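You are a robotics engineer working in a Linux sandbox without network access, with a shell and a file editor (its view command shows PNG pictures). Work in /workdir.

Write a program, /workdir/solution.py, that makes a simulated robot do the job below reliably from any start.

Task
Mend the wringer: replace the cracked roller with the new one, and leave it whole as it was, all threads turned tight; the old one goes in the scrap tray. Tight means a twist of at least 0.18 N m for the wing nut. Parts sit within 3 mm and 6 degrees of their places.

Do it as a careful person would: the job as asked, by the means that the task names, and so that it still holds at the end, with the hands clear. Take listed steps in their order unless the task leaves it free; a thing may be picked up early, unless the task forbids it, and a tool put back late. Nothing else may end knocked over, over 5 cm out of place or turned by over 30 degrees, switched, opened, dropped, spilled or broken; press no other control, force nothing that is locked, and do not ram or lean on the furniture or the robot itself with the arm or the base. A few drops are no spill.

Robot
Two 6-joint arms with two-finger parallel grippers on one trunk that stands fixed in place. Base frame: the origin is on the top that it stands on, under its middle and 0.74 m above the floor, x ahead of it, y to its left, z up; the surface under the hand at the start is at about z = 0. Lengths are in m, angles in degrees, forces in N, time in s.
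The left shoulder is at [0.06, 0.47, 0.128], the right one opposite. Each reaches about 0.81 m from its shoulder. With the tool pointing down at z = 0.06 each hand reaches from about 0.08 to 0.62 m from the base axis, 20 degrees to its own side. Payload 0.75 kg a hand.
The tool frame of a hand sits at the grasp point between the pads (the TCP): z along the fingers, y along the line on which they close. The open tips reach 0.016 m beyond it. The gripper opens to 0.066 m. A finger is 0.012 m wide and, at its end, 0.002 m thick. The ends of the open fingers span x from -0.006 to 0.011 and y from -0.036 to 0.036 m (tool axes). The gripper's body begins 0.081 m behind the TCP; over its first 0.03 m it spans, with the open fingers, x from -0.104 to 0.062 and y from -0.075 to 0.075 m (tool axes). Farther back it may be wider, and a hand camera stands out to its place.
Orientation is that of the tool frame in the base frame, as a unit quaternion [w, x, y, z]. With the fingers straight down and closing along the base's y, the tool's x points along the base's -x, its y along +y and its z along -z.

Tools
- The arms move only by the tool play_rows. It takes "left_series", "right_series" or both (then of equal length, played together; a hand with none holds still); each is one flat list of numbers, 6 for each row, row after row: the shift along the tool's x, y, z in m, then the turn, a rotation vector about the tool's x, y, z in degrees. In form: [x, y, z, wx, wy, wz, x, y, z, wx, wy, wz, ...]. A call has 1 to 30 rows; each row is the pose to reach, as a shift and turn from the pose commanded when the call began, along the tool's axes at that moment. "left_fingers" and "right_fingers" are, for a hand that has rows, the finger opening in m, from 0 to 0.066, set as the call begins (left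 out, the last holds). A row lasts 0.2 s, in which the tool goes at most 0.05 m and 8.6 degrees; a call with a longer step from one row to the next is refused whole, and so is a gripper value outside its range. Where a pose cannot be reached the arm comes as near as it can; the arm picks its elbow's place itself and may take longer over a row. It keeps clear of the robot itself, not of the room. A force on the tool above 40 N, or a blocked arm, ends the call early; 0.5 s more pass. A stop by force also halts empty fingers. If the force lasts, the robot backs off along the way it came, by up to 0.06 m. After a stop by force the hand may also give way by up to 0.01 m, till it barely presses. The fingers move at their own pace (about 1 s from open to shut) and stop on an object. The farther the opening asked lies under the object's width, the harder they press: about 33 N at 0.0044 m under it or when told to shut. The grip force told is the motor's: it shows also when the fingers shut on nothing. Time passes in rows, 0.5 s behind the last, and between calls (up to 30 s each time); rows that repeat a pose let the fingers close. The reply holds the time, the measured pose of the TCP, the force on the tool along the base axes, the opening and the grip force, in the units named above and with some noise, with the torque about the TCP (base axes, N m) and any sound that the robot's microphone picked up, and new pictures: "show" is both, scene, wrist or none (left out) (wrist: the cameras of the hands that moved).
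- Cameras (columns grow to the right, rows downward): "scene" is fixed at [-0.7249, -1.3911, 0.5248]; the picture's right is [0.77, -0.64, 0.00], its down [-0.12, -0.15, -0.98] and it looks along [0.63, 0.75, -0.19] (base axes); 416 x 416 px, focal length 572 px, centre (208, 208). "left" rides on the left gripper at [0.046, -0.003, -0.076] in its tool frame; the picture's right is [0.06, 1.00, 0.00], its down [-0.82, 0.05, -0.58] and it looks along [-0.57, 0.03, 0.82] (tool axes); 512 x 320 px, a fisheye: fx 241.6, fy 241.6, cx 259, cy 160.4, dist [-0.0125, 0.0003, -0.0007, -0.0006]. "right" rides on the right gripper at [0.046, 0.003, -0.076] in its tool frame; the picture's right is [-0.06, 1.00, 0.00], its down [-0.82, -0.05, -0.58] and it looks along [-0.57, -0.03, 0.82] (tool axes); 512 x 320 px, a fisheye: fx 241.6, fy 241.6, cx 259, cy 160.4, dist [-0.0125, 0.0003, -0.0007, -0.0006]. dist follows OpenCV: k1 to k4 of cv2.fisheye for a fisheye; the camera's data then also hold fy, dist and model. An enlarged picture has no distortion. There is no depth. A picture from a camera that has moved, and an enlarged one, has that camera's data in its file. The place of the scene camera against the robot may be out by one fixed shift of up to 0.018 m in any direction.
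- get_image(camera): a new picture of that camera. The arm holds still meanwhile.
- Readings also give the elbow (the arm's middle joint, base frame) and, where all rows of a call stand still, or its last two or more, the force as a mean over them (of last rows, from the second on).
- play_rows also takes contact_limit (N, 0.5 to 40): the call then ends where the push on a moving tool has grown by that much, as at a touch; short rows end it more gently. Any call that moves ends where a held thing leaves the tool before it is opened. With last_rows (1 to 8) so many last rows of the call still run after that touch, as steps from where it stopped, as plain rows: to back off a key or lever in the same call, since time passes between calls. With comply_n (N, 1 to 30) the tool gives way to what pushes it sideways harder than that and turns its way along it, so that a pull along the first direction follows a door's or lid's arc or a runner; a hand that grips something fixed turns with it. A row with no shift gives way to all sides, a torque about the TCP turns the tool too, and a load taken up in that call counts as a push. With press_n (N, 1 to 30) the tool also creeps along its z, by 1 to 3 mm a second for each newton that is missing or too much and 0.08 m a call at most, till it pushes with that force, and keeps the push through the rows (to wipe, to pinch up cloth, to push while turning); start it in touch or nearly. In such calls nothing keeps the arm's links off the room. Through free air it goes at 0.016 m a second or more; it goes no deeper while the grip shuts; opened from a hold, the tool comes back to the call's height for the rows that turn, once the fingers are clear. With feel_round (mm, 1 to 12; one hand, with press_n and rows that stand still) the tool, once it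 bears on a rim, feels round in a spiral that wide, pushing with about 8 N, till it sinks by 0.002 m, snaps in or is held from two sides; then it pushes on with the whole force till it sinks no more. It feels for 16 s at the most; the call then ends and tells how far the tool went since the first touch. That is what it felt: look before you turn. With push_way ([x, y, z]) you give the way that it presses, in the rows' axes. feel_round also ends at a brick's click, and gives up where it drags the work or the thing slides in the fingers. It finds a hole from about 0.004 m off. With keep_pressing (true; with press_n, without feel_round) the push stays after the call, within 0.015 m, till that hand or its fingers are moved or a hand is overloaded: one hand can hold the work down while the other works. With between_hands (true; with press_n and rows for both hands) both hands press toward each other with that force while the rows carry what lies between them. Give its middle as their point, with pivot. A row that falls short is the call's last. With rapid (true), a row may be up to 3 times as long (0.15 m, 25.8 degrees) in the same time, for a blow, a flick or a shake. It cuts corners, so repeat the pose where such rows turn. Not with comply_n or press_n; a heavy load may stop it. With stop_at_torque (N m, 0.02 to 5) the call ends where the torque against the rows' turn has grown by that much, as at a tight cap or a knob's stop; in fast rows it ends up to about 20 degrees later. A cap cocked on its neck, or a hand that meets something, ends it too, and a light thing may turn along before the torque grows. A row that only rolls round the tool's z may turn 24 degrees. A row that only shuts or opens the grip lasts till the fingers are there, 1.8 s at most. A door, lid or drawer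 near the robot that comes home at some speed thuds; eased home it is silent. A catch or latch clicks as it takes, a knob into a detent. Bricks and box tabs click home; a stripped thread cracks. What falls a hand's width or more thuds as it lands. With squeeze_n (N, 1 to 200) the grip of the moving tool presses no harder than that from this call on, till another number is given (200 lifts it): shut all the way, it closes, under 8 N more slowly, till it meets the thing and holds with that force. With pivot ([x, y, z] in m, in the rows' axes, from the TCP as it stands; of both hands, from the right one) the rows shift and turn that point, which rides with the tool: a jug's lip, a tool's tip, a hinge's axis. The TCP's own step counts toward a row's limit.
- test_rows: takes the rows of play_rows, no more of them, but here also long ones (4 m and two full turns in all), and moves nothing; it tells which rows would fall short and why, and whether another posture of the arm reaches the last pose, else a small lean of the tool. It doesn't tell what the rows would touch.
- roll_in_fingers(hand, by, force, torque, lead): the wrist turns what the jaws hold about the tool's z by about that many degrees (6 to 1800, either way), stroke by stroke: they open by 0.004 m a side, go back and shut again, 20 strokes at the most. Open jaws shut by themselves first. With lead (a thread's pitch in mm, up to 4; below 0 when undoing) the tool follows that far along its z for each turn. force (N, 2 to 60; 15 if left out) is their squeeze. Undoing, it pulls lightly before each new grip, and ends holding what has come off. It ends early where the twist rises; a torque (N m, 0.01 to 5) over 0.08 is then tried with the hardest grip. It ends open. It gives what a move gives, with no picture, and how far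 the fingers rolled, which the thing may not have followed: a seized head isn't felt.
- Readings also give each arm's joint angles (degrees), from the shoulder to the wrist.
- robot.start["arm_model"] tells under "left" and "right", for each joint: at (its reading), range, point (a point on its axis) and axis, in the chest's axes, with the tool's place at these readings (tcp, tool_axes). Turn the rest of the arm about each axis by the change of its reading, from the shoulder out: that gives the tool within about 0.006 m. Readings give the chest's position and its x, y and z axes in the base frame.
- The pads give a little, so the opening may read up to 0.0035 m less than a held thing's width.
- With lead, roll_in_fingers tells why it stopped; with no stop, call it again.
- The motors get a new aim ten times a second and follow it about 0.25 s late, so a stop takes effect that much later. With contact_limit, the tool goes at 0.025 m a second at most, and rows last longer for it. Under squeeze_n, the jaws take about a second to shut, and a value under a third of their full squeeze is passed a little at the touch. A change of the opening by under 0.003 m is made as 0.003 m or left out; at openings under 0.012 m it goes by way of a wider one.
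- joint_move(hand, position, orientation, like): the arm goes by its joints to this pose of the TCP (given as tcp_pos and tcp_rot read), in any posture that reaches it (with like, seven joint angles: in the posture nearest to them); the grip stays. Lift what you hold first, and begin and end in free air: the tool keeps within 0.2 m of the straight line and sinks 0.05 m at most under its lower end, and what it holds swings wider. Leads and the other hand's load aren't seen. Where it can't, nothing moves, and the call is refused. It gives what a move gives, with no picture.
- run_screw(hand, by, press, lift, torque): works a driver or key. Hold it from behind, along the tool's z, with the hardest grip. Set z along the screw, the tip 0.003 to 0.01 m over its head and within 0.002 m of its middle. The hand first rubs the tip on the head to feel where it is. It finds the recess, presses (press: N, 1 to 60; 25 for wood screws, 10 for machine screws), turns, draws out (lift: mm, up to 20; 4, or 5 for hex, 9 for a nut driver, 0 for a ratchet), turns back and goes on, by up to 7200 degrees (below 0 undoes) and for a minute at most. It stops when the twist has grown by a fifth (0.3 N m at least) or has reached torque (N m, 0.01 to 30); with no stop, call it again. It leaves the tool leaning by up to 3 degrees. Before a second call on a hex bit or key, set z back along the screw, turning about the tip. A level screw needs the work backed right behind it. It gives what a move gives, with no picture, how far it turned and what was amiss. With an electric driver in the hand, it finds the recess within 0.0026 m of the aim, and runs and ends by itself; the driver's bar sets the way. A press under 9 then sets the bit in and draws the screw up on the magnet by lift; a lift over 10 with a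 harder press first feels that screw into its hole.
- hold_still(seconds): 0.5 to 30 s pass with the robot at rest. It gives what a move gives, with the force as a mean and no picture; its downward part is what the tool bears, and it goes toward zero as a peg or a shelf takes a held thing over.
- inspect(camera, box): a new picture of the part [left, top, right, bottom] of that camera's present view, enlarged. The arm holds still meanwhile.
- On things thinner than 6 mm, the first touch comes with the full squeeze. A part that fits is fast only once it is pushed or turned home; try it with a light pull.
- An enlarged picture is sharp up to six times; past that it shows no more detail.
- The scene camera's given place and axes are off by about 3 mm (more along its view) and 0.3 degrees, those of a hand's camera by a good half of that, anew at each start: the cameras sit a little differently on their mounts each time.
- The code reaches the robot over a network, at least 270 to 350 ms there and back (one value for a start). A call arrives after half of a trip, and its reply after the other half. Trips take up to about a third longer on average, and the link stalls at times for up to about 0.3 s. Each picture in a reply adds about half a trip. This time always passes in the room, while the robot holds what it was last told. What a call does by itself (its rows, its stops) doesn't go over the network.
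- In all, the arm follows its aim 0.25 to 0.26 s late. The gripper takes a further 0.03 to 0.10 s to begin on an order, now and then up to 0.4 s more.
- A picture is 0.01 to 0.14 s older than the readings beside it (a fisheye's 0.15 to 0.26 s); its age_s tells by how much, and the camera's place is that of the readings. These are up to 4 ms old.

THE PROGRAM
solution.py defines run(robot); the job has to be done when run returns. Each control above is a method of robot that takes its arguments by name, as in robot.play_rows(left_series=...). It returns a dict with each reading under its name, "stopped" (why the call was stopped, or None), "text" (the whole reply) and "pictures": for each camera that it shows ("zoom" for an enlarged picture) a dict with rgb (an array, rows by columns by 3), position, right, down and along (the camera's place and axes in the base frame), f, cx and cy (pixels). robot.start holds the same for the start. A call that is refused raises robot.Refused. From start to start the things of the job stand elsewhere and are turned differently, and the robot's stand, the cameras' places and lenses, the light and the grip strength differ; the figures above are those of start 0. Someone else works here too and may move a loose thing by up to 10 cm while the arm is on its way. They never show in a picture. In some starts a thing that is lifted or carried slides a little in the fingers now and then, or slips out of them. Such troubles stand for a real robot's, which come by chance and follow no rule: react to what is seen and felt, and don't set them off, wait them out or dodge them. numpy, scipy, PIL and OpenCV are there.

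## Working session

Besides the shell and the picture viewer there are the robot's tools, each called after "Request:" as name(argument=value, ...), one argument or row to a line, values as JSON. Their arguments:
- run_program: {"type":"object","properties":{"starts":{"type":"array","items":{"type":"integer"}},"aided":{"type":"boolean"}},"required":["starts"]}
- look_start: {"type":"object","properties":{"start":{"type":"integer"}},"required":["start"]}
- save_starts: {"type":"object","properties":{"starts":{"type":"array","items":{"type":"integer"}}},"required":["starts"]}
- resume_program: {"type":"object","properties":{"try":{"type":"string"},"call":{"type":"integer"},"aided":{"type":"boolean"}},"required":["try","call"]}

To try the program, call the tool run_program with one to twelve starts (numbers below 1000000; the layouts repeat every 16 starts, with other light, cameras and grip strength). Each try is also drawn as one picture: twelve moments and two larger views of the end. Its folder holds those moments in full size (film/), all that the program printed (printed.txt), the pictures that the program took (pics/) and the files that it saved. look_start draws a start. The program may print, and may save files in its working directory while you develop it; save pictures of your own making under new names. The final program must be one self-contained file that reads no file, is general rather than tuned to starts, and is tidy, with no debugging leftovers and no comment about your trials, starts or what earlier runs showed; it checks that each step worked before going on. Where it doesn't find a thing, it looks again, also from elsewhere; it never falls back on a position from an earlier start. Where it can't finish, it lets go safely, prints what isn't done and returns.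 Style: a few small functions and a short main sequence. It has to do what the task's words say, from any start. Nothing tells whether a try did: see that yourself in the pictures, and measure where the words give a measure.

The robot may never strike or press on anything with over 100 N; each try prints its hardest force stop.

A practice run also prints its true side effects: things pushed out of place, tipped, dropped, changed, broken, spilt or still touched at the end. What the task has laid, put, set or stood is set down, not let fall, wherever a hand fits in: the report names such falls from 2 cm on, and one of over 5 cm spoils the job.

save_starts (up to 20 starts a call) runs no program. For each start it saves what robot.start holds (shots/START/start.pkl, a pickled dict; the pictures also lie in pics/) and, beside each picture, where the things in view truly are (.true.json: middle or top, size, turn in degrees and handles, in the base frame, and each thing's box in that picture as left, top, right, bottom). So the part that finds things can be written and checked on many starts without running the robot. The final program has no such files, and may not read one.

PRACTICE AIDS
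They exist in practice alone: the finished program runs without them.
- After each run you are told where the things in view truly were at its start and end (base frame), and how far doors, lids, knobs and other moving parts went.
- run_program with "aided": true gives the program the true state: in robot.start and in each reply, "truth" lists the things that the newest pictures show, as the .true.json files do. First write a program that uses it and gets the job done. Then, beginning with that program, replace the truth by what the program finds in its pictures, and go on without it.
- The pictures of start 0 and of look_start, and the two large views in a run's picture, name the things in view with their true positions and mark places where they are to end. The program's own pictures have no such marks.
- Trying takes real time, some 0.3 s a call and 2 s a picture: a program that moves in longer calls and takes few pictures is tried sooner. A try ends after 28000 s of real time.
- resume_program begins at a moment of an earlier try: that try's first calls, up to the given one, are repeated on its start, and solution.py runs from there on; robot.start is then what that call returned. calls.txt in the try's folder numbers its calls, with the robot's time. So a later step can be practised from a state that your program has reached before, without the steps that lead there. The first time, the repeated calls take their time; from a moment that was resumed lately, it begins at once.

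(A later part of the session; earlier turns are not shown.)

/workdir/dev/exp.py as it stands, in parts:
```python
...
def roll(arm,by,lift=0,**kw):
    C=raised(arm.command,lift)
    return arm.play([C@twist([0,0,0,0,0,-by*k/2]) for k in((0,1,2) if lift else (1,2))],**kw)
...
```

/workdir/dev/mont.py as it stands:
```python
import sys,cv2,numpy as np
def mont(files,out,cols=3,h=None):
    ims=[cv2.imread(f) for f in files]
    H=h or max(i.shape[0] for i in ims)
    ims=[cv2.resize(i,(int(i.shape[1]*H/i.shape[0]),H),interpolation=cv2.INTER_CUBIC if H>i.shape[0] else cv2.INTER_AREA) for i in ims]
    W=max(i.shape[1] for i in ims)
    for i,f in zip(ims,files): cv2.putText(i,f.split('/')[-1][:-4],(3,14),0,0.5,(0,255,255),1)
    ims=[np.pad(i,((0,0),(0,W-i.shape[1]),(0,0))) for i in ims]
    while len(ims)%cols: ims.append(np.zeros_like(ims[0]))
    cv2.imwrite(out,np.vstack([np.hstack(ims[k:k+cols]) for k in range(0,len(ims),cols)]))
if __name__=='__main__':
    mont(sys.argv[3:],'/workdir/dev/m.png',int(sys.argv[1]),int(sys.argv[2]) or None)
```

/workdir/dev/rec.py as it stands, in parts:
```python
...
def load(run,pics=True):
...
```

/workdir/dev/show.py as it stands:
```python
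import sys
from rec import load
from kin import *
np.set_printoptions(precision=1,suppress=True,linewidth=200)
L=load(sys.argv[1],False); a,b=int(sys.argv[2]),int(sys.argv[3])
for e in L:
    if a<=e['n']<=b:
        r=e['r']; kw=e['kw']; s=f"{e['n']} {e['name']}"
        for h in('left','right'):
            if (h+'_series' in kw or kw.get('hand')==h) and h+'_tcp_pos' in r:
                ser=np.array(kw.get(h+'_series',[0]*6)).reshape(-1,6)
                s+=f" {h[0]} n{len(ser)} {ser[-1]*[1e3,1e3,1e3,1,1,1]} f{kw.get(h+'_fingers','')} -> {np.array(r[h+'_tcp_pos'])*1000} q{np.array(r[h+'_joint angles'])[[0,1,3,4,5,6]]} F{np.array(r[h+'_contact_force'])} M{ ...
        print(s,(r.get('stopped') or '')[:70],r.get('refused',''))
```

```bash
cd /workdir/dev; python3 show.py 021_start30 542 549 | cut -c1-260; echo; python3 show.py 021_start25 248 251 | cut -c1-260; echo; python3 show.py 021_start23 319 324 | cut -c1-260; python3 - <<'E'
from rec import load
for run,n in (('021_start30',547),('021_start25',249),('021_start23',322)):
    L=load(run,False)
    for e in L:
        if e['n']==n: print(e['r']['text'][:900])
    seen=0
    for e in L:
        if e['n']>n and e['r'].get('truth') and seen<2:
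            seen+=1
            print(e['n'],[ {k:v for k,v in t.items() if k!='box'} for t in e['r']['truth'] if 'nut' in t['name'] or 'bearing' in t['name']])
E
```

```text
542 play_rows l n1 [0. 0. 0. 0. 0. 0.] f0.0 -> [254.5 348.   19.2] q[ 32.7  -7.6 143.2  -0.8  44.2 121.9] F[ 0.4 -0.3 -0.4] M[0.03, 0.05, 0.05] w0.0168 t1144.8  
543 play_rows l n5 [ 0.5 -1.7 -7.7  0.3  0.3  0. ] f -> [255.9 347.1  28. ] q[ 32.6  -9.  142.4  -0.8  46.3 121.9] F[ 0.3 -0.3 -0.4] M[0.05, -0.03, 0.06] w0.0168 t1146.7  
544 play_rows l n5 [-0.3 -0.1 -7.   0.  -0.  -0.1] f -> [255.4 347.4  34.6] q[ 32.6 -10.4 142.1  -0.8  47.6 121.9] F[ 0.1 -0.3 -0.5] M[0.08, 0.05, -0.01] w0.0168 t1148.6  
545 get_image  
546 inspect  
547 play_rows l n29 [ 190.1  -64.6 -187.2    0.4   -0.3   34.9] f -> [254.2 348.9 129.9] q[ 32.9 -21.8 131.1  -1.2  70.2 122.5] F[1.1 0.  0.2] M[0.06, 0.1, 0.01] w0.0 t1153.0 stopped in row 6 (left hand): the held thing left the tool; the comman 
548 hold_still  
549 play_rows l n29 [ -1.6  -1.7 -70.2  -1.6   1.2 166.8] f0.066 -> [254.7 349.9 200.2] q[ 33.  -24.  119.1  -1.6  85.6 -44.2] F[ 1.3 -0.4  1.8] M[0.02, 0.07, 0.02] w0.066 t1161.8  

248 play_rows r n2 [ 0.3 -0.1 -6.   0.   0.  -0. ] f -> [ 311.4 -224.7  209.3] q[ 45.5   0.   93.6  -2.2  88.6 -38.2] F[-0.9 -0.4 -3.8] M[0.07, 0.01, -0.07] w0.0171 t481.9  
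249 play_rows r n30 [289.2  -1.3 180.7  -1.4   5.2 171.4] f -> [ 304.5 -321.3  181.4] q[ 32.2 -11.8 112.   -1.3  81.6   3.9] F[-1.2  1.2 -0.6] M[-0.02, -0.03, -0.05] w0.0 t485.8 stopped in row 11 (right hand): the held thing left the tool; the comm 
250 hold_still  
251 play_rows l n16 [ 219.5  123.2 -176.6   23.2   -4.2  -86.3] f -> [257.9 372.9 300. ] q[ 21.1 -18.2  96.    6.  112.7  24.1] F[ 0.5  0.  -1.3] M[-0.02, 0.0, -0.01] w0.0441 t491.9  

319 play_rows r n7 [ -0.1  -0.  -18.8  -0.    0.    0. ] f -> [ 310.3 -187.2  187.6] q[ 48.5   3.7  93.2   0.   82.8 -45.4] F[ 0.1  0.3 -0.6] M[-0.02, 0.06, -0.03] w0.0165 t647.8  
320 get_image  
321 inspect  
322 play_rows r n29 [  97.2 -114.3  127.9    0.6    0.9   -1. ] f -> [ 432.9 -277.3   65.8] q[ 27.6  17.7  98.   -0.6  63.9 -66.3] F[ 1.5 -0.9  1.9] M[0.02, 0.04, 0.02] w0.0 t655.6 stopped in row 26 (right hand): the held thing left the tool; the comm 
323 hold_still  
324 play_rows r n18 [   3.4    0.  -132.7   -0.9   -0.2  109.4] f0.066 -> [ 430.2 -280.2  196.7] q[27.  11.  81.8  0.3 87.1 42.1] F[-0.5  0.  -0.3] M[0.04, 0.07, 0.02] w0.066 t662.0  
clock: 1153.0
left_tcp_pos: [0.2542, 0.3489, 0.1299]
left_tcp_rot: [0.011, -0.703, 0.711, -0.003]
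left_contact_force: [1.1, 0.0, 0.2]
left_wrist_torque: [0.06, 0.1, 0.01]
left_grip_width: 0.0
left_grasp_force: 24.7
left_joint angles: [32.9, -21.8, 0.0, 131.1, -1.2, 70.2, 122.5]
left_elbow: [0.0131, 0.501, 0.4289]
right_tcp_pos: [0.2678, -0.3849, 0.2996]
right_tcp_rot: [-0.082, 0.004, 0.997, -0.011]
right_contact_force: [0.5, 1.1, 0.1]
right_wrist_torque: [-0.02, -0.01, -0.04]
right_grip_width: 0.0614
right_grasp_force: 0.0
right_joint angles: [20.3, -18.1, 0.0, 95.6, 2.4, 111.8, 21.5]
right_elbow: [0.026, -0.483, 0.4321]
left joints allow a turn about the tool's z of: [290.0, -50.0]
chest position: [0.0001, 0.0, 0.1281]
chest axes: [[1.0, 0.0, 0.0], [0.0, 1.0, 0.0], [0.0, 0.0, 1.0]]
stopped in row 6 (left hand): the held thing left the tool; the commanded pose is now the measured one
548 [{'name': 'wing nut', 'centre': [0.289, 0.397, 0.007], 'size': [0.046, 0.018, 0.022], 'yaw': -63.0, 'tilt': 118, 'foot_top_z': [-0.006, 0.021]}, {'name': 'wing nut', 'centre': [0.151, -0.249, 0.011], 'size': [0.046, 0.018, 0.022], 'yaw': 90.0, 'tilt': 0, 'foot_top_z': [0.0, 0.022]}]
549 [{'name': 'wing nut', 'centre': [0.289, 0.397, 0.007], 'size': [0.046, 0.018, 0.022], 'yaw': -63.0, 'tilt': 118, 'foot_top_z': [-0.006, 0.021]}, {'name': 'wing nut', 'centre': [0.151, -0.249, 0.011], 'size': [0.046, 0.018, 0.022], 'yaw': 90.0, 'tilt': 0, 'foot_top_z': [0.0, 0.022]}]
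clock: 485.8
left_tcp_pos: [0.1463, 0.2099, 0.0669]
left_tcp_rot: [-0.096, 0.686, 0.712, 0.112]
left_contact_force: [-0.4, 1.3, -0.6]
left_wrist_torque: [0.01, 0.01, -0.03]
left_grip_width: 0.0441
left_grasp_force: 0.0
left_joint angles: [75.4, 3.7, 0.0, 119.8, -5.3, 72.8, -10.2]
left_elbow: [0.0799, 0.394, 0.4242]
right_tcp_pos: [0.3045, -0.3213, 0.1814]
right_tcp_rot: [-0.011, -0.245, 0.969, -0.015]
right_contact_force: [-1.2, 1.2, -0.6]
right_wrist_torque: [-0.02, -0.03, -0.05]
right_grip_width: 0.0
right_grasp_force: 19.0
right_joint angles: [32.2, -11.8, 0.0, 112.0, -1.3, 81.6, 3.9]
right_elbow: [0.0569, -0.472, 0.4341]
right joints allow a turn about the tool's z of: [170.0, -180.0]
chest position: [-0.0001, -0.0, 0.1279]
chest axes: [[1.0, 0.0, 0.0], [0.0, 1.0, 0.0], [0.0, 0.0, 1.0]]
stopped in row 11 (right hand): the held thing left the tool; the commanded pose is now the measur
250 [{'name': 'sprung bearing', 'centre': [0.31, 0.071, 0.13], 'size': [0.02, 0.024, 0.052], 'yaw': -90.0, 'tilt': 0, 'foot_top_z': [0.104, 0.156]}, {'name': 'sprung bearing', 'centre': [0.31, -0.192, 0.13], 'size': [0.02, 0.024, 0.052], 'yaw': -90.0, 'tilt': 0, 'foot_top_z': [0.104, 0.156]}, {'name': 'wing nut', 'centre': [0.15, 0.225, 0.011], 'size': [0.046, 0.018, 0.022], 'yaw': -90.0, 'tilt': 0, 'foot_top_z': [0.0, 0.022]}, {'name': 'wing nut', 'centre': [0.254, -0.361, 0.013], 'size': [0.046, 0.018, 0.022], 'yaw': 42.0, 'tilt': 90, 'foot_top_z': [-0.002, 0.028]}]
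251 [{'name': 'sprung bearing', 'centre': [0.31, 0.071, 0.13], 'size': [0.02, 0.024, 0.052], 'yaw': -90.0, 'tilt': 0, 'foot_top_z': [0.104, 0.156]}, {'name': 'sprung bearing', 'centre': [0.31, -0.192, 0.13], 'size': [0.02, 0.024, 0.052], 'yaw': -90.0, 'tilt': 0, 'foot_top_z': [0.104, 0.156]}, {'name': 'wing nut', 'centre': [0.15, 0.225, 0.011], 'size': [0.046, 0.018, 0.022], 'yaw': -90.0, 'tilt': 0, 'foot_top_z': [0.0, 0.022]}, {'name': 'wing nut', 'centre': [0.254, -0.361, 0.013], 'size': [0.046, 0.018, 0.022], 'yaw': 42.0, 'tilt': 90, 'foot_top_z': [-0.002, 0.028]}]
clock: 655.6
left_tcp_pos: [0.2595, 0.3711, 0.3009]
left_tcp_rot: [-0.106, -0.009, 0.994, -0.025]
left_contact_force: [0.1, 0.2, 0.6]
left_wrist_torque: [-0.03, -0.04, 0.02]
left_grip_width: 0.0442
left_grasp_force: 0.0
left_joint angles: [20.1, -18.0, 0.0, 95.7, 7.5, 112.6, 23.3]
left_elbow: [0.026, 0.482, 0.4322]
right_tcp_pos: [0.4329, -0.2773, 0.0658]
right_tcp_rot: [-0.001, 0.732, -0.681, 0.005]
right_contact_force: [1.5, -0.9, 1.9]
right_wrist_torque: [0.02, 0.04, 0.02]
right_grip_width: 0.0
right_grasp_force: 25.8
right_joint angles: [27.6, 17.7, 0.0, 98.0, -0.6, 63.9, -66.3]
right_elbow: [0.1911, -0.4012, 0.3959]
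right joints allow a turn about the tool's z of: [240.0, -100.0]
chest position: [0.0001, -0.0001, 0.128]
chest axes: [[1.0, 0.0, 0.0], [0.0, 1.0, 0.0], [0.0, 0.0, 1.0]]
stopped in row 26 (right hand): the held thing left the tool; the commanded pose is now the measured 
323 [{'name': 'sprung bearing', 'centre': [0.273, 0.339, 0.026], 'size': [0.02, 0.024, 0.052], 'yaw': -92.0, 'tilt': 0, 'foot_top_z': [0.0, 0.052]}, {'name': 'sprung bearing', 'centre': [0.482, -0.308, 0.01], 'size': [0.02, 0.024, 0.052], 'yaw': -142.0, 'tilt': 90, 'foot_top_z': [0.0, 0.02]}, {'name': 'wing nut', 'centre': [0.091, 0.219, 0.011], 'size': [0.046, 0.018, 0.022], 'yaw': -89.0, 'tilt': 0, 'foot_top_z': [0.0, 0.022]}, {'name': 'wing nut', 'centre': [0.292, -0.517, 0.011], 'size': [0.046, 0.018, 0.022], 'yaw': -90.0, 'tilt': 0, 'foot_top_z': [0.0, 0.022]}]
324 [{'name': 'sprung bearing', 'centre': [0.273, 0.339, 0.026], 'size': [0.02, 0.024, 0.052], 'yaw': -92.0, 'tilt': 0, 'foot_top_z': [0.0, 0.052]}, {'name': 'sprung bearing', 'centre': [0.482, -0.308, 0.01], 'size': [0.02, 0.024, 0.052], 'yaw': -142.0, 'tilt': 90, 'foot_top_z': [0.0, 0.02]}, {'name': 'wing nut', 'centre': [0.091, 0.219, 0.011], 'size': [0.046, 0.018, 0.022], 'yaw': -89.0, 'tilt': 0, 'foot_top_z': [0.0, 0.022]}, {'name': 'wing nut', 'centre': [0.292, -0.517, 0.011], 'size': [0.046, 0.018, 0.022], 'yaw': -90.0, 'tilt': 0, 'foot_top_z': [0.0, 0.022]}]
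```

```bash
cd /workdir/dev; ls ../runs/021_start16/fit_03[89]* ../runs/021_start16/fit_04* | xargs -n1 basename | tr '\n' ' '; echo; ls ../runs/021_start31/fit_03[6-9]* | xargs -n1 basename | tr '\n' ' '; cat > tr.py <<'E'
"""tr.py RUN a b word: truth of things (world frame) in calls a..b"""
import sys,numpy as np
from rec import load
np.set_printoptions(precision=1,suppress=True,linewidth=200)
L=load(sys.argv[1],False); a,b=int(sys.argv[2]),int(sys.argv[3])
w=[t for e in L[:1] for t in e['r']['truth'] if t['name']=='wringer']
o=np.array(w[0]['centre'])*(1,1,0) if w else np.zeros(3)
last=None
for e in L:
    if a<=e['n']<=b and e['r'].get('pictures'):
        s=' | '.join(f"{t['name']} {(np.array(t['centre'])-o)*1000} yaw {t['yaw']} tilt {t.get('tilt')}" for t in e['r'].get('truth',[]) if sys.argv[4] in t['name'])
        if s!=last: print(e['n'],e['kw'].get('camera'),s)
        last=s
E
echo; python3 tr.py 021_start16 380 420 roller; python3 tr.py 021_start31 368 392 roller
```

```text
fit_0380.jpg fit_0385.jpg fit_0389.jpg fit_0401.jpg fit_0404.jpg fit_0408.jpg fit_0410.jpg fit_0414.jpg fit_0418.jpg 
fit_0360.jpg fit_0367.jpg fit_0370.jpg fit_0375.jpg fit_0379.jpg fit_0387.jpg fit_0390.jpg fit_0392.jpg fit_0394.jpg fit_0396.jpg fit_0398.jpg 
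380 left new roller [311. -59. 146.] yaw 90.0 tilt 43 | cracked roller [ 362. -390.   27.] yaw -180.0 tilt 0 | roller cradle [379. 241.  21.] yaw 1.0 tilt 0
385 right new roller [309. -58. 136.] yaw 90.0 tilt 44 | cracked roller [ 362. -390.   27.] yaw -180.0 tilt 0 | roller cradle [379. 241.  21.] yaw 1.0 tilt 0
389 right new roller [309. -58. 133.] yaw 90.0 tilt 44 | cracked roller [ 362. -390.   27.] yaw -180.0 tilt 0 | roller cradle [379. 241.  21.] yaw 1.0 tilt 0
401 right new roller [311. -61. 102.] yaw 90.0 tilt 43 | cracked roller [ 362. -390.   27.] yaw -180.0 tilt 0 | roller cradle [379. 241.  21.] yaw 1.0 tilt 0
404 left new roller [315. -58. 129.] yaw 90.0 tilt 54 | cracked roller [ 362. -390.   27.] yaw -180.0 tilt 0 | roller cradle [379. 241.  21.] yaw 1.0 tilt 0
408 right new roller [310. -70. 132.] yaw 90.0 tilt 54 | cracked roller [ 362. -390.   27.] yaw -180.0 tilt 0 | roller cradle [379. 241.  21.] yaw 1.0 tilt 0
410 left new roller [309. -70. 142.] yaw 89.0 tilt 44 | cracked roller [ 362. -390.   27.] yaw -180.0 tilt 0 | roller cradle [379. 241.  21.] yaw 1.0 tilt 0
414 right new roller [309. -65. 149.] yaw 90.0 tilt 44 | cracked roller [ 362. -390.   27.] yaw -180.0 tilt 0 | roller cradle [379. 241.  21.] yaw 1.0 tilt 0
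418 right new roller [309. -64. 133.] yaw 88.0 tilt 44 | cracked roller [ 362. -390.   27.] yaw -180.0 tilt 0 | roller cradle [379. 241.  21.] yaw 1.0 tilt 0
370 left new roller [259.  95. 147.] yaw -90.0 tilt 12 | cracked roller [ 310. -239.   27.] yaw 0.0 tilt 30 | roller cradle [198. 314.  21.] yaw 2.0 tilt 0
375 right new roller [261.  91. 139.] yaw -90.0 tilt 12 | cracked roller [ 310. -239.   27.] yaw 0.0 tilt 30 | roller cradle [198. 314.  21.] yaw 2.0 tilt 0
379 right new roller [260.  90. 138.] yaw -90.0 tilt 12 | cracked roller [ 310. -239.   27.] yaw 0.0 tilt 30 | roller cradle [198. 314.  21.] yaw 2.0 tilt 0
387 right new roller [258.  87. 126.] yaw -91.0 tilt 15 | cracked roller [ 310. -239.   27.] yaw 0.0 tilt 30 | roller cradle [198. 314.  21.] yaw 2.0 tilt 0
390 left new roller [257.  87. 150.] yaw -91.0 tilt 15 | cracked roller [ 310. -239.   27.] yaw 0.0 tilt 30 | roller cradle [198. 314.  21.] yaw 2.0 tilt 0
392 left new roller [257.  87. 151.] yaw -91.0 tilt 15 | cracked roller [ 310. -239.   27.] yaw 0.0 tilt 30 | roller cradle [198. 314.  21.] yaw 2.0 tilt 0
```

```bash
cd /workdir/dev; rm -f m.png; python3 mont.py 2 400 ../runs/021_start16/fit_0389.jpg ../runs/021_start16/fit_0401.jpg ../runs/021_start16/fit_0404.jpg ../runs/021_start31/fit_0379.jpg ../runs/021_start31/fit_0390.jpg ../runs/021_start31/fit_0370.jpg
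```

```text
(no output)
```

View /workdir/dev/m.png

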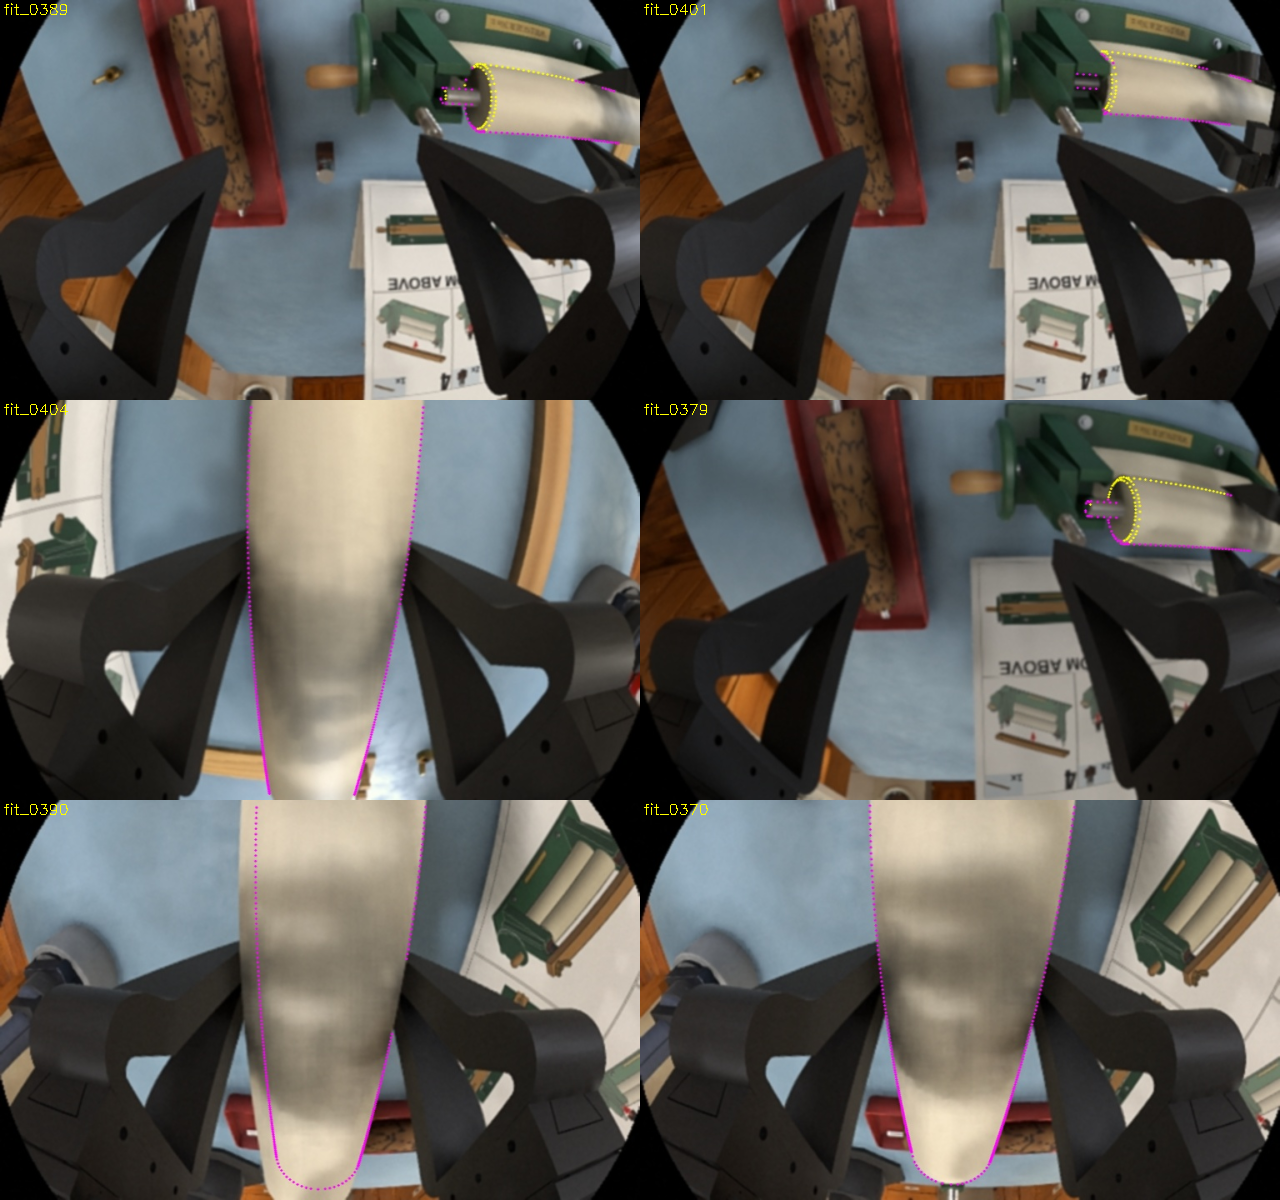

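```bash
cd /workdir/runs; for s in 20 26; do echo "=== $s"; awk '/^## 12/{f=1} f' 021_start$s/detail.txt | cut -c1-120 | sed '/stroke/q' | grep -v travel | head -60; done
```

```text
=== 20
## 12 screwing on the right wing nut
  plan right wing nut right shift 1 lean 0 [ 0. -0. -0.]
   cal right 1 [-0.31 -0.34 -1.06 -0.04  0.18 -0.23] 0.71 110
   fit right wing nut [-1.21  0.    0.14  0.    0.   -0.41] 0.77 73
   shut right wing nut [ 0.71 -0.07 -0.36  0.01  0.06  0.  ] 16.6 [ 0.  -1.4  0. ]
   cal right 2 [-0.11 -0.38 -0.39  0.01  0.09 -0.07] 0.39 46
   fit right wing nut [-0.63 -0.64  0.77 -0.03  0.18  0.61] 0.85 114
   fit right wing nut [-0.16 -0.57  1.22 -0.57 -0.31  0.12] 0.60 326
   cal right 1 [ 1.06 -0.02  1.48 -0.11  0.19  0.16] 0.81 314
   fit right wing nut [-1.02  0.6  -0.65  0.24  0.56 -0.55] 0.77 93
   fit right wing nut [ 0.03 -0.09  0.47  0.21 -0.1   0.34] 0.53 256
   cal right 1 [ 0.8  -0.11  0.52 -0.04  0.21  0.02] 0.78 390
   fit right wing nut [ 0.04  0.54 -0.32 -0.01 -0.3   0.41] 0.73 93
   fit right wing nut [ 0.17 -0.15  0.95 -0.03 -0.05 -0.16] 0.54 256
   lower 5.4 [-1.16  1.28  1.06] [-0.6  0.  -0.7]
   lower 0.0 [-0.21  2.5   4.56] [-1.4 -0.6  1.8]
   lower -3.0 [0.04 2.71 7.46] [0.4 1.5 9.9]
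  set down right wing nut [ 0.27  3.01  4.5   1.06 -0.63  0.18]
  off by [ 0.27  3.01  4.5   1.06 -0.63  0.18]
the right wing nut did not go home
!! at call 655
   cal right 1 [ 0.84 -0.09  0.41 -0.01  0.18  0.05] 0.78 380
   fit right wing nut [-0.3   0.02 -0.87  0.05  0.14 -0.79] 0.74 94
   fit right wing nut [ 0.18 -0.18  0.77 -0.01 -0.11  0.57] 0.52 258
   cal right 1 [ 0.37 -0.1   0.51 -0.    0.15  0.02] 0.80 390
   fit right wing nut [ 1.39 -0.2  -0.   -2.37 -6.69 -0.28] 0.74 88
   fit right wing nut [-0.51 -0.04  0.3   0.82  2.59  0.36] 0.51 251
   lower 5.4 [0.5  0.77 0.6 ] [-0.3 -0.4  0.1]
   lower 0.0 [0.76 1.08 5.22] [0.6 0.3 2.2]
   lower -3.0 [0.8  0.98 8.19] [-0.8  0.3  5.1]
  set down right wing nut [ 1.02  1.29  5.23  1.09 -0.56  0.  ]
  off by [ 1.02  1.29  5.23  1.09 -0.56  0.  ]
the right wing nut did not go home
!! at call 669
   cal right 1 [ 0.97  0.02  0.55 -0.01  0.2   0.07] 0.81 351
   fit right wing nut [ 0.41 -0.57  0.41 -2.97 -8.25 -0.49] 0.78 81
   fit right wing nut [-0.72  0.06 -0.41  0.25  0.93  0.45] 0.48 229
   cal right 1 [ 0.11  0.09  1.06 -0.11  0.09 -0.02] 0.80 369
   fit right wing nut [ 0.21  0.52 -0.56  0.04  0.24 -0.38] 0.81 81
   fit right wing nut [-0.27 -0.01 -0.01  0.26  0.11  0.25] 0.51 225
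   lower 5.4 [ 0.37 -0.28  0.58] [-1.2 -0.5 -1.6]
   lower 0.0 [1.12 0.31 4.17] [1.7 1.9 6.9]
   lower -3.0 [1.18 0.11 6.96] [ 0.6 -0.7  6.9]
  set down right wing nut [ 1.41  0.34  3.99  0.82 -0.6   0.23]
  off by [ 1.41  0.34  3.99  0.82 -0.6   0.23]
the right wing nut did not go home
!! at call 683
   cal right 2 [ 0.06 -0.73 -0.61 -0.11  0.18 -0.19] 0.33 57
   fit right wing nut [ 0.23 -0.78 -0.3  -0.07  0.01  0.06] 0.87 82
   fit right wing nut [-0.19  0.24 -0.02  0.69 -0.02  0.03] 0.50 227
   lower 0.0 [ 0.65 -0.76  1.78] [-0.1 -1.4  3.4]
   lower -3.0 [0.33 0.13 4.68] [-1.8 -6.  15.2]
  set down right wing nut [ 0.28  0.26  1.7   0.44  0.2  -0.06]
   cal right 2 [-0.46 -0.96 -1.06  0.13  0.19 -0.05] 0.48 214
   fit right wing nut [-0.19 -0.4  -0.25 -0.01  0.01 -0.45] 0.86 66
  plan right wing nut right shift 1 lean 0 [ 0.  0. -1.]
   cal right 2 [-0.4  -0.65 -0.89 -0.05  0.18 -0.23] 0.57 135
   fit right wing nut [-0.33 -0.2  -0.63 -0.   -0.   -0.43] 0.80 74
   shut right wing nut [-0.05 -0.34  0.51  0.1  -0.23 -0.02] 16.6 [-0.3 -0.6  0.2]
   cal right 2 [-0.42 -0.07 -0.39 -0.05  0.09 -0.08] 0.38 47
=== 26
## 12 screwing on the right wing nut
  plan right wing nut right shift 1 lean 0 [ 0. -0. -0.]
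   cal right 1 [-0.64 -0.37 -1.42 -0.    0.31 -0.17] 0.75 76
   fit right wing nut [-0.71  0.12  0.27  0.   -0.    0.33] 0.84 70
   shut right wing nut [-0.33 -0.03 -0.77 -0.13 -0.    0.09] 16.8 [-0.5  2.2  0.8]
   cal right 2 [-1.47 -0.49 -0.29 -0.17  0.02 -0.11] 0.33 104
   fit right wing nut [-0.41 -0.17  1.87 -0.   -0.01 -0.04] 0.80 120
   fit right wing nut [-0.13 -0.68  1.12 -0.27 -0.24  0.29] 0.52 345
   cal right 1 [ 0.23 -0.01 -0.16 -0.05  0.21  0.05] 0.79 313
   fit right wing nut [  1.66  -0.54   1.57  -7.91 -13.62  -0.14] 0.75 108
   fit right wing nut [-0.44  0.17 -0.36  0.4   0.67 -0.16] 0.58 305
   cal right 1 [-0.1   0.37  0.59 -0.15  0.02  0.04] 0.79 298
   fit right wing nut [-0.55  0.64 -0.32  1.46  1.84  1.11] 0.81 109
   fit right wing nut [-0.3  -0.19  0.04 -0.1   0.93 -1.13] 0.47 245
   lower 5.4 [ 1.08 -0.13  2.44] [-2.1 -0.7 -1.3]
   lower 0.0 [2.37 0.97 5.58] [ 0.8 -0.8  0.2]
   lower -3.0 [3.07 1.27 8.3 ] [ 0.5 -0.1  5.2]
  set down right wing nut [ 3.29  1.48  5.3   0.8  -0.85 -0.23]
  off by [ 3.29  1.48  5.3   0.8  -0.85 -0.23]
the right wing nut did not go home
!! at call 691
   cal right 1 [ 0.08  0.11  0.23 -0.08 -0.    0.06] 0.82 302
   fit right wing nut [-0.05 -0.3  -0.15 -0.41 -0.69 -0.05] 0.73 111
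   fit right wing nut [-0.11  0.03  0.06  0.1   0.11  0.01] 0.54 317
   cal right 1 [ 0.01  0.37  0.71 -0.12  0.06  0.03] 0.77 310
   fit right wing nut [ 0.31  0.27 -0.04  0.16 -0.22  0.95] 0.78 111
   fit right wing nut [-0.37 -0.18  0.05  0.42  1.27 -0.8 ] 0.55 316
   lower 5.4 [ 1.02 -0.28 -0.23] [ 0.7 -0.2 -0.7]
   lower 0.0 [ 1.51 -0.2   4.58] [-1.3 -1.7  5.8]
   lower -3.0 [ 1.41 -0.32  7.15] [-2.1 -2.4  7.8]
  set down right wing nut [ 1.54 -0.19  4.15  0.45 -0.49 -0.1 ]
  off by [ 1.54 -0.19  4.15  0.45 -0.49 -0.1 ]
the right wing nut did not go home
!! at call 706
   cal right 1 [ 0.38  0.21  0.25 -0.11  0.12  0.04] 0.74 305
   fit right wing nut [ 0.18  0.17 -0.19 -0.02  0.2  -1.  ] 0.66 87
   fit right wing nut [-0.15  0.    0.07  0.17  0.03  0.35] 0.48 248
   cal right 1 [-0.26  0.1   0.33 -0.06  0.02  0.02] 0.80 314
   fit right wing nut [ 0.36 -0.06 -0.12 -0.01  0.03 -0.42] 0.72 86
   fit right wing nut [-0.13 -0.12  0.09  0.14  0.11  0.35] 0.56 248
   lower 5.4 [0.61 0.23 0.81] [ 0.  -0.7 -0.1]
   lower 0.0 [ 0.71 -0.81  1.34] [-0.9 -1.3 -0.3]
   lower -3.0 [ 0.61 -0.82  4.23] [ 2.1 -0.6  8.4]
   lower -5.0 [ 0.62 -0.94  6.17] [-2.3 -2.1  1.5]
  set down right wing nut [ 0.79 -0.79  1.18  0.49 -0.66 -0.29]
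   stroke -180 [ 0.01 -0.09  0.11] [-0.2 -1.4 -0.7]
```

```bash
cd /workdir/dev; python3 tr.py 021_start20 620 700 'wing nut' | cut -c1-160 | head -30; python3 tr.py 021_start20 0 1 'wringer'
```

```text
622 left wing nut [260. 150. 184.] yaw -135.0 tilt 0 | wing nut [ 102. -230.   11.] yaw 90.0 tilt 0
640 right wing nut [260. 150. 184.] yaw -135.0 tilt 0 | wing nut [ 102. -230.   26.] yaw 90.0 tilt 0
643 right wing nut [260. 150. 184.] yaw -135.0 tilt 0 | wing nut [ 256. -165.  212.] yaw 162.0 tilt 1
648 right wing nut [260. 150. 184.] yaw -135.0 tilt 0 | wing nut [ 259. -171.  199.] yaw 161.0 tilt 1
649 right wing nut [260. 150. 184.] yaw -135.0 tilt 0 | wing nut [ 260. -170.  199.] yaw 161.0 tilt 1
657 right wing nut [260. 150. 184.] yaw -135.0 tilt 0 | wing nut [ 260. -170.  209.] yaw 161.0 tilt 1
658 right wing nut [260. 150. 184.] yaw -135.0 tilt 0 | wing nut [ 260. -169.  209.] yaw 161.0 tilt 1
662 right wing nut [260. 150. 184.] yaw -135.0 tilt 0 | wing nut [ 259. -170.  201.] yaw 161.0 tilt 1
671 right wing nut [260. 150. 184.] yaw -135.0 tilt 0 | wing nut [ 260. -170.  209.] yaw 161.0 tilt 4
675 right wing nut [260. 150. 184.] yaw -135.0 tilt 0 | wing nut [ 260. -170.  201.] yaw 161.0 tilt 12
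676 right wing nut [260. 150. 184.] yaw -135.0 tilt 0 | wing nut [ 261. -170.  201.] yaw 161.0 tilt 12
685 right wing nut [260. 150. 184.] yaw -135.0 tilt 0 | wing nut [ 104. -234.   22.] yaw 89.0 tilt 10
693 right wing nut [260. 150. 184.] yaw -135.0 tilt 0 | wing nut [ 101. -229.   11.] yaw 90.0 tilt 0Traceback (most recent call last):
  File "/workdir/dev/tr.py", line 11, in <module>
    s=' | '.join(f"{t['name']} {(np.array(t['centre'])-o)*1000} yaw {t['yaw']} tilt {t.get('tilt')}" for t in e['r'].get('truth',[]) if sys.argv[4] in t['name'])
  File "/workdir/dev/tr.py", line 11, in <genexpr>
    s=' | '.join(f"{t['name']} {(np.array(t['centre'])-o)*1000} yaw {t['yaw']} tilt {t.get('tilt')}" for t in e['r'].get('truth',[]) if sys.argv[4] in t['name'])
                                                                     ~^^^^^^^
KeyError: 'yaw'
```

```bash
cd /workdir/runs; for s in 16 18 19 20 22 23 25 26 27 28 30 31; do echo "== $s: $(grep -v '^[ #=!]' 021_start$s/detail.txt | grep -v '^wringer\|Traceback\|^$\|During' | cut -c1-70 | sort | uniq -c | tr -s ' ' | tr '\n' ';')"; done; grep -h -B3 'off by' 021_start*/detail.txt | grep 'set down' | cut -c1-90; grep -c STOP 021_start*/detail.txt | tr '\n' ' '; grep -h STOP 021_start*/detail.txt | sed 's/row [0-9]*//' | cut -c1-110 | sed 's/[0-9.]\+/N/g' | sort | uniq -c
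```

```text
== 16:  1 [ -2. -8. 146.] is out of reach; 1 sol.Trouble: the new roller could not be moved; 12 the left hand has no clear way; 1 the new roller cannot be made out in the hand; 1 the new roller did not go home;
== 18:  15 no hand can move the pressure bar; 1 sol.Trouble: the pressure bar could not be moved;
== 19:  15 no hand can move the pressure bar; 1 sol.Trouble: the pressure bar could not be moved;
== 20:  1 the left hand was stopped on its way; 1 the left wing nut did not go home; 3 the right wing nut did not go home;
== 22:  1 the left wing nut did not go home; 1 the right bearing did not go home; 1 the right hand has nowhere to put the right wing nut; 6 the right wing nut did not go home;
== 23:  1 sol.Trouble: the right bearing could not be moved; 9 the fingers did not get the right bearing; 1 the right bearing has slipped out of the fingers; 5 the right bearing is not where it was;
== 25:  1 sol.Lost: the right wing nut has slipped out of the fingers; 1 sol.Trouble: the right wing nut is nowhere to be seen; 1 the left hand was stopped on its way; 1 the right wing nut has slipped out of the fingers;
== 26:  1 the pressure bar has slipped out of the fingers; 1 the right bearing did not go home; 2 the right wing nut did not go home;
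== 27:  3 the new roller cannot be made out in the hand;
== 28:  1 the new roller did not go home; 1 the right wing nut did not go home;
== 30:  1 sol.Trouble: the left wing nut could not be moved; 2 the fingers did not get the left wing nut; 2 the left bearing did not go home; 1 the left wing nut has slipped out of the fingers; 12 the left wing nut is not where it was;
== 31:  1 sol.Trouble: the new roller could not be moved; 3 the left hand has nowhere to put the new roller; 11 the new roller cannot be made out in the hand; 1 the new roller did not go home; 1 the right hand was stopped on its way;
  set down new roller [-0.22 -0.13  1.29 -0.55 -0.55 -0.15]
  set down left wing nut [ 0.41 -1.63  4.05 -0.97 -0.42 -0.17]
  set down right wing nut [ 0.27  3.01  4.5   1.06 -0.63  0.18]
  set down right wing nut [ 1.02  1.29  5.23  1.09 -0.56  0.  ]
  set down right wing nut [ 1.41  0.34  3.99  0.82 -0.6   0.23]
  set down right bearing [-0.25  6.09 18.1   1.55 -0.76  0.41]
  set down left wing nut [ 1.81 -1.52  3.65 -0.8  -0.58  0.03]
  set down right wing nut [ 1.34  1.28  6.06  0.79 -0.57 -0.06]
  set down right wing nut [ 1.31  1.32  5.63  0.85 -0.85  0.05]
  set down right wing nut [ 2.4   1.57  7.06  0.86 -0.82 -0.26]
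  set down right wing nut [ 0.69  0.71  7.04  0.78 -0.66  0.1 ]
  set down right wing nut [ 0.68  0.17  6.53  0.37 -0.48 -0.01]
  set down right wing nut [ 0.87  0.67  5.97  0.4  -0.6  -0.17]
  set down right bearing [ 1.03  2.31 15.66  1.01 -0.92  0.07]
  set down right wing nut [ 3.29  1.48  5.3   0.8  -0.85 -0.23]
  set down right wing nut [ 1.54 -0.19  4.15  0.45 -0.49 -0.1 ]
  set down new roller [ 0.47 -1.72  5.21 -0.71 -0.32 -0.22]
  set down right wing nut [ 1.15  0.72  5.36  0.92 -1.02 -0.03]
  set down left bearing [ 0.41 -4.69 19.64 -1.59 -0.82 -0.18]
  set down left bearing [ 0.5  -2.44 19.35 -1.44 -0.76 -0.02]
  set down new roller [ 1.61 -0.62 17.29 -0.7  -0.44  0.22]
021_start16/detail.txt:0 021_start18/detail.txt:0 021_start19/detail.txt:0 021_start20/detail.txt:5 021_start22/detail.txt:4 021_start23/detail.txt:1 021_start25/detail.txt:2 021_start26/detail.txt:5 021_start27/detail.txt:4 021_start28/detail.txt:4 021_start30/detail.txt:1 021_start31/detail.txt:1       3    STOP stopped in  (left hand): the held thing left the tool; the commanded pose is now the measured one
     10    STOP stopped in  (left hand): the torque grew by the amount asked; the commanded pose is now the measured o
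      1    STOP stopped in  (right hand): the force on the tool passed its limit at N N (the readings are from after 
      3    STOP stopped in  (right hand): the held thing left the tool; the commanded pose is now the measured one
     10    STOP stopped in  (right hand): the torque grew by the amount asked; the commanded pose is now the measured 
```

```bash
cd /workdir/runs; sed -n 118,140p 021_start20/detail.txt | cut -c1-150; cd ../dev; python3 show.py 021_start20 134 138 | cut -c1-250; python3 tr.py 021_start20 130 145 'wing nut' | cut -c1-170;  python3 show.py 021_start25 142 145 | cut -c1-250; python3 tr.py 021_start25 138 150 'wing nut' | cut -c1-170
```

```text
   cal left 1 [ 0.23  0.11 -0.31 -0.06 -0.01  0.01] 0.86 392
   fit left wing nut [-0.4  -0.09 -0.02 -0.01 -0.03  2.76] 0.70 91
  take left wing nut 180.5 -3 [ 0.08 -0.76 -0.05] 16.6
   stroke 179 [ 0.03 -0.03 -0.06] [0.5 0.1 0.3]
   pull 8 3.1 [-0.4  1.  -3.1]
   pull 14 10.1 [-1.   0.6 -2.2]
   travel left 14 [[1.0, 161.0, 225.0], [19.0, 480.0, 75.0]]
   STOP stopped in row 6 (left hand): the held thing left the tool; the commanded pose is now the measured one
the left hand was stopped on its way
!! at call 136
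   travel left 14 [[4.0, 197.0, 208.0], [19.0, 480.0, 33.0]]
   cal left 2 [ 0.05  0.37 -0.84  0.26  0.02  0.01] 0.65 13
   fit left wing nut [-1.42 -3.15 -6.19 -9.43  0.27 -1.94] 0.53 91
   fit left wing nut [ 0.01  0.87 -0.25  0.59 -0.72  0.59] 0.51 267
   lower 0.0 [1.2  2.36 3.42] [-3.3  1.8 11.8]
   lower -3.0 [2.01 2.25 5.93] [-7.2  1.6 25.3]
  set down left wing nut [ 1.96  2.53  2.92  0.42 -0.8  -0.05]
   cal left 2 [-0.    0.39 -0.8   0.24 -0.03 -0.01] 0.25 5
   fit left wing nut [ 0.62 -7.72 -0.16 -0.    0.    0.79] 0.88 98
== checkpoint 2 at call 150
## 2 taking off the right wing nut
   travel right 14 [[-3.0, -369.0, 302.0], [0.0, -161.0, 222.0]]
   cal right 1 [-0.39  0.29  0.28  0.07 -0.    0.03] 0.73 135
134 play_rows l n2 [-0.1  0.1 -6.   0.   0.  -0. ] f -> [260.8 154.8 210. ] q[ 57.2   4.   88.6   0.7  89.3 138.3] F[-1.   0.6 -2.2] M[-0.04, -0.05, -0.07] w0.0166 t277.9  
135 play_rows l n30 [-314.1   27.6  160.8    3.1    1.5  176.3] f -> [263.9 191.3 208. ] q[ 53.6  -1.4  95.5   0.4  87.6 115.2] F[ 0.7  0.6 -0.5] M[-0.02, 0.03, -0.06] w0.0038 t281.4 stopped in row 6 (left hand): the held thing left the tool; the com
136 hold_still  
137 play_rows l n24 [-250.4  113.7  181.     3.1   -0.5  156.4] f -> [277.2 464.5  32.5] q[ -0.5 -10.8 143.1   2.7  49.7 -97.2] F[ 1.  -1.1  1.7] M[-0.06, -0.03, 0.01] w0.0038 t289.1  
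138 hold_still  
139 left wing nut [277. 461.  11.] yaw -92.0 tilt 1 | wing nut [ 260. -170.  184.] yaw -90.0 tilt 0
142 inspect  
143 play_rows l n7 [-4.4 -2.2  6.8  0.5 -0.1 -0.4] f -> [148.5 221.9  26.6] q[ 69.7  -3.1 136.    1.2  47.  -16.8] F[0.  0.2 0.6] M[0.02, 0.02, 0.01] w0.0038 t296.8 stopped in row 7 (left hand): the held thing left the tool; the comman 
144 hold_still  
145 play_rows l n4 [-1.1 -0.5 -6.5 -0.1 -0.1  0.2] f -> [147.9 222.5  32.1] q[ 70.   -4.  135.7   0.9  48.3 -16.7] F[-0.1  1.5 -0.7] M[-0.05, 0.0, 0.01] w0.0038 t300.3  
141 left wing nut [152. 225.  24.] yaw -90.0 tilt 0 | wing nut [ 310. -220.  184.] yaw -90.0 tilt 0
147 left wing nut [149. 221.  17.] yaw -88.0 tilt 0 | wing nut [ 310. -220.  184.] yaw -90.0 tilt 0
148 left wing nut [149. 220.  17.] yaw -88.0 tilt 0 | wing nut [ 310. -220.  184.] yaw -90.0 tilt 0
```

```bash
cd /workdir/dev; cat > t23.py <<'E'
import glob,numpy as np
from rec import load
np.set_printoptions(precision=0,suppress=True,linewidth=200)
for d in sorted(glob.glob('/workdir/runs/02[01]_*')+glob.glob('/workdir/runs/019_*')):
    L=load(d,False); last={}; out=[]
    for e in L:
        if not e['r'].get('pictures'): continue
        for t in e['r'].get('truth',[]):
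            n=t['name']
            if 'centre' in t and not any(k in n for k in('nut','bearing','bar','cracked')):
                c=np.array(t['centre'])*1000
                if n in last and np.linalg.norm(c-last[n][0])>4 and c[2]<45 and last[n][0][2]<45: out.append(f"{n} {last[n][1]}-{e['n']} {c-last[n][0]}")
                last[n]=c,e['n']
    print(d[-11:],L[-1]['n'],out[:5])
L=load('021_start20',False); m=L[0]['r']['arm_model']['left']; print(m['range'],m['at'],m['axis']); print(sorted({t['name'] for e in L for t in e['r'].get('truth',[])}))
print([t for t in L[0]['r']['truth'] if 'wringer' in t['name']][:1])
E
python3 t23.py; python3 tr.py 021_start22 630 790 'wing nut' | cut -d'|' -f2 | tr '\n' ';' | cut -c1-1500
```

```text
/019_start1 838 ['new roller 376-384 [-1.  1. 10.]']
019_start11 317 []
019_start14 280 []
/019_start5 793 ['new roller 382-390 [-3.  3.  4.]']
020_start16 356 []
020_start18 239 []
020_start19 234 []
020_start20 497 ['new roller 369-375 [0. 2. 9.]']
020_start22 274 []
020_start23 357 []
020_start25 413 []
020_start26 254 []
020_start27 225 []
020_start28 19 []
020_start30 176 []
020_start31 474 ['new roller 364-370 [ 0.  2. 11.]']
021_start16 418 ['new roller 369-377 [-3.  2.  3.]']
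021_start18 267 []
021_start19 259 []
021_start20 821 ['new roller 354-362 [1. 1. 8.]']
021_start22 904 ['new roller 377-384 [-2. -2.  3.]']
021_start23 478 []
021_start25 267 []
021_start26 832 ['new roller 371-379 [ 1.  0. 10.]']
021_start27 791 ['new roller 356-364 [-2.  4.  9.]', 'new roller 388-397 [  0.  -2. -15.]', 'new roller 401-409 [-2.  1.  4.]']
021_start28 799 ['new roller 365-371 [ 0.  1. 11.]']
021_start30 650 ['new roller 371-379 [ 1. -1. 11.]']
021_start31 410 ['new roller 360-367 [-1.  4. 13.]']
[[-175.0, 175.0], [-104.0, 70.0], [0.0, 0.0], [2.0, 178.0], [-175.0, 175.0], [-105.0, 126.0], [-175.0, 175.0]] [59.67, 12.28, 0.01, 50.99, -0.05, 117.89, 59.37] [[0.0, 0.0, -1.0], [0.8631, 0.505, 0.0], [0.0, 0.0, 0.0], [0.8631, 0.505, 0.0], [-0.451, 0.7709, -0.4498], [0.863, 0.5053, 0.0007], [0.0096, -0.0178, 0.9998]]
['cracked roller', 'new roller', 'pressure bar', 'roller cradle', 'scrap', 'scrap tray', 'sprung bearing', 'wing nut', 'wringer handwheel', 'wringer leaflet']
[{'name': 'wringer handwheel', 'centre': [0.26, -0.04, 0.057], 'handles': [[0.26, -0.219, 0.089]], 'moves': 'turns', 'axis': [0.0, -1.0, 0.0], 'pivot': [0.26, -0.01, 0.056], 'now': 0.0, 'shut_open': [0.0, 360.0]}]
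 wing nut [ 192. -258.   11.] yaw -90.0 tilt 0; wing nut [ 192. -258.   11.] yaw -90.0 tilt 0; wing nut [ 192. -258.   11.] yaw -90.0 tilt 0; wing nut [ 192. -258.   11.] yaw -90.0 tilt 0; wing nut [ 192. -258.   11.] yaw -90.0 tilt 0; wing nut [ 192. -257.   24.] yaw -90.0 tilt 0; wing nut [ 312. -222.  208.] yaw -31.0 tilt 0; wing nut [ 312. -221.  201.] yaw -31.0 tilt 10; wing nut [ 312. -220.  209.] yaw -31.0 tilt 15; wing nut [ 309. -221.  197.] yaw -31.0 tilt 13; wing nut [ 309. -220.  197.] yaw -31.0 tilt 13; wing nut [ 312. -220.  209.] yaw -31.0 tilt 12; wing nut [ 310. -220.  201.] yaw -31.0 tilt 12; wing nut [ 312. -220.  210.] yaw -31.0 tilt 16; wing nut [ 310. -221.  200.] yaw -31.0 tilt 15; wing nut [ 311. -219.  209.] yaw -31.0 tilt 15; wing nut [ 311. -220.  199.] yaw -31.0 tilt 15; wing nut [ 310. -221.  207.] yaw -31.0 tilt 12; wing nut [ 310. -221.  208.] yaw -31.0 tilt 12; wing nut [ 310. -219.  201.] yaw -31.0 tilt 11; wing nut [ 187. -262.   24.] yaw -90.0 tilt 13; wing nut [ 194. -253.   11.] yaw -91.0 tilt 0; wing nut [ 195. -252.   25.] yaw -91.0 tilt 0; wing nut [ 312. -219.  206.] yaw -32.0 tilt 1; wing nut [ 311. -221.  203.] yaw -31.0 tilt 1;
```

```bash
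cd /workdir/dev; cat > t24.py <<'E'
import glob,numpy as np
from rec import load
from scipy.spatial.transform import Rotation as R
np.set_printoptions(precision=0,suppress=True,linewidth=200)
for d in sorted(glob.glob('/workdir/runs/02[01]_*')+glob.glob('/workdir/runs/019_*')):
    L=load(d,False); st=None; cur={}; out=[]
    for e in L:
        r=e['r']
        if 'left_tcp_pos' in r: st=r
        for h in('left','right'):
            if st[h+'_grasp_force']<10: cur.pop(h,None); continue
            if not r.get('pictures'): continue
            p=np.array(st[h+'_tcp_pos'])*1000; Rm=R.from_quat(np.roll(st[h+'_tcp_rot'],-1)).as_matrix()
            c=[(np.linalg.norm(np.array(t['centre'])*1000-p),t) for t in r.get('truth',[]) if 'tilt' in t]
            if not c: continue
            dist,t=min(c,key=lambda x:x[0])
            if dist>40: continue
            rel=Rm.T@(np.array(t['centre'])*1000-p); ht=np.degrees(np.arccos(-Rm[2,2]))
            v=(rel[2],t['tilt'],round(ht))
            if h in cur and cur[h][0]==t['name']:
                o=cur[h][1]
                if abs(v[0]-o[0])>3.5 or ('roller' not in t['name'] and abs((v[1]-v[2])-(o[1]-o[2]))>6): out.append(f"{e['n']} {t['name'][:8]} dz{v[0]-o[0]:.0f} tilt {o[1]}/{o[2]}->{v[1]}/{v[2]}")
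            cur[h]=t['name'],v
    print(d[-11:],out[:6])
E
python3 t24.py
```

```text
/019_start1 []
019_start11 []
019_start14 []
/019_start5 []
020_start16 []
020_start18 []
020_start19 []
020_start20 ['290 pressure dz4 tilt 7/9->4/19']
020_start22 []
020_start23 []
020_start25 []
020_start26 []
020_start27 []
020_start28 []
020_start30 []
020_start31 ['455 sprung b dz-1 tilt 1/3->13/3']
021_start16 ['283 pressure dz4 tilt 5/2->0/6', '414 new roll dz-6 tilt 44/14->44/9', '418 new roll dz6 tilt 44/9->44/8']
021_start18 []
021_start19 []
021_start20 ['437 sprung b dz6 tilt 0/1->1/1']
021_start22 ['468 sprung b dz-1 tilt 1/1->16/2', '473 sprung b dz1 tilt 16/2->1/14']
021_start23 []
021_start25 ['147 wing nut dz6 tilt 0/1->0/1']
021_start26 ['355 cracked  dz-4 tilt 1/3->1/2']
021_start27 ['388 new roll dz-4 tilt 20/29->0/17', '412 new roll dz-4 tilt 1/24->20/28']
021_start28 []
021_start30 []
021_start31 ['345 cracked  dz-4 tilt 2/23->23/3']
```

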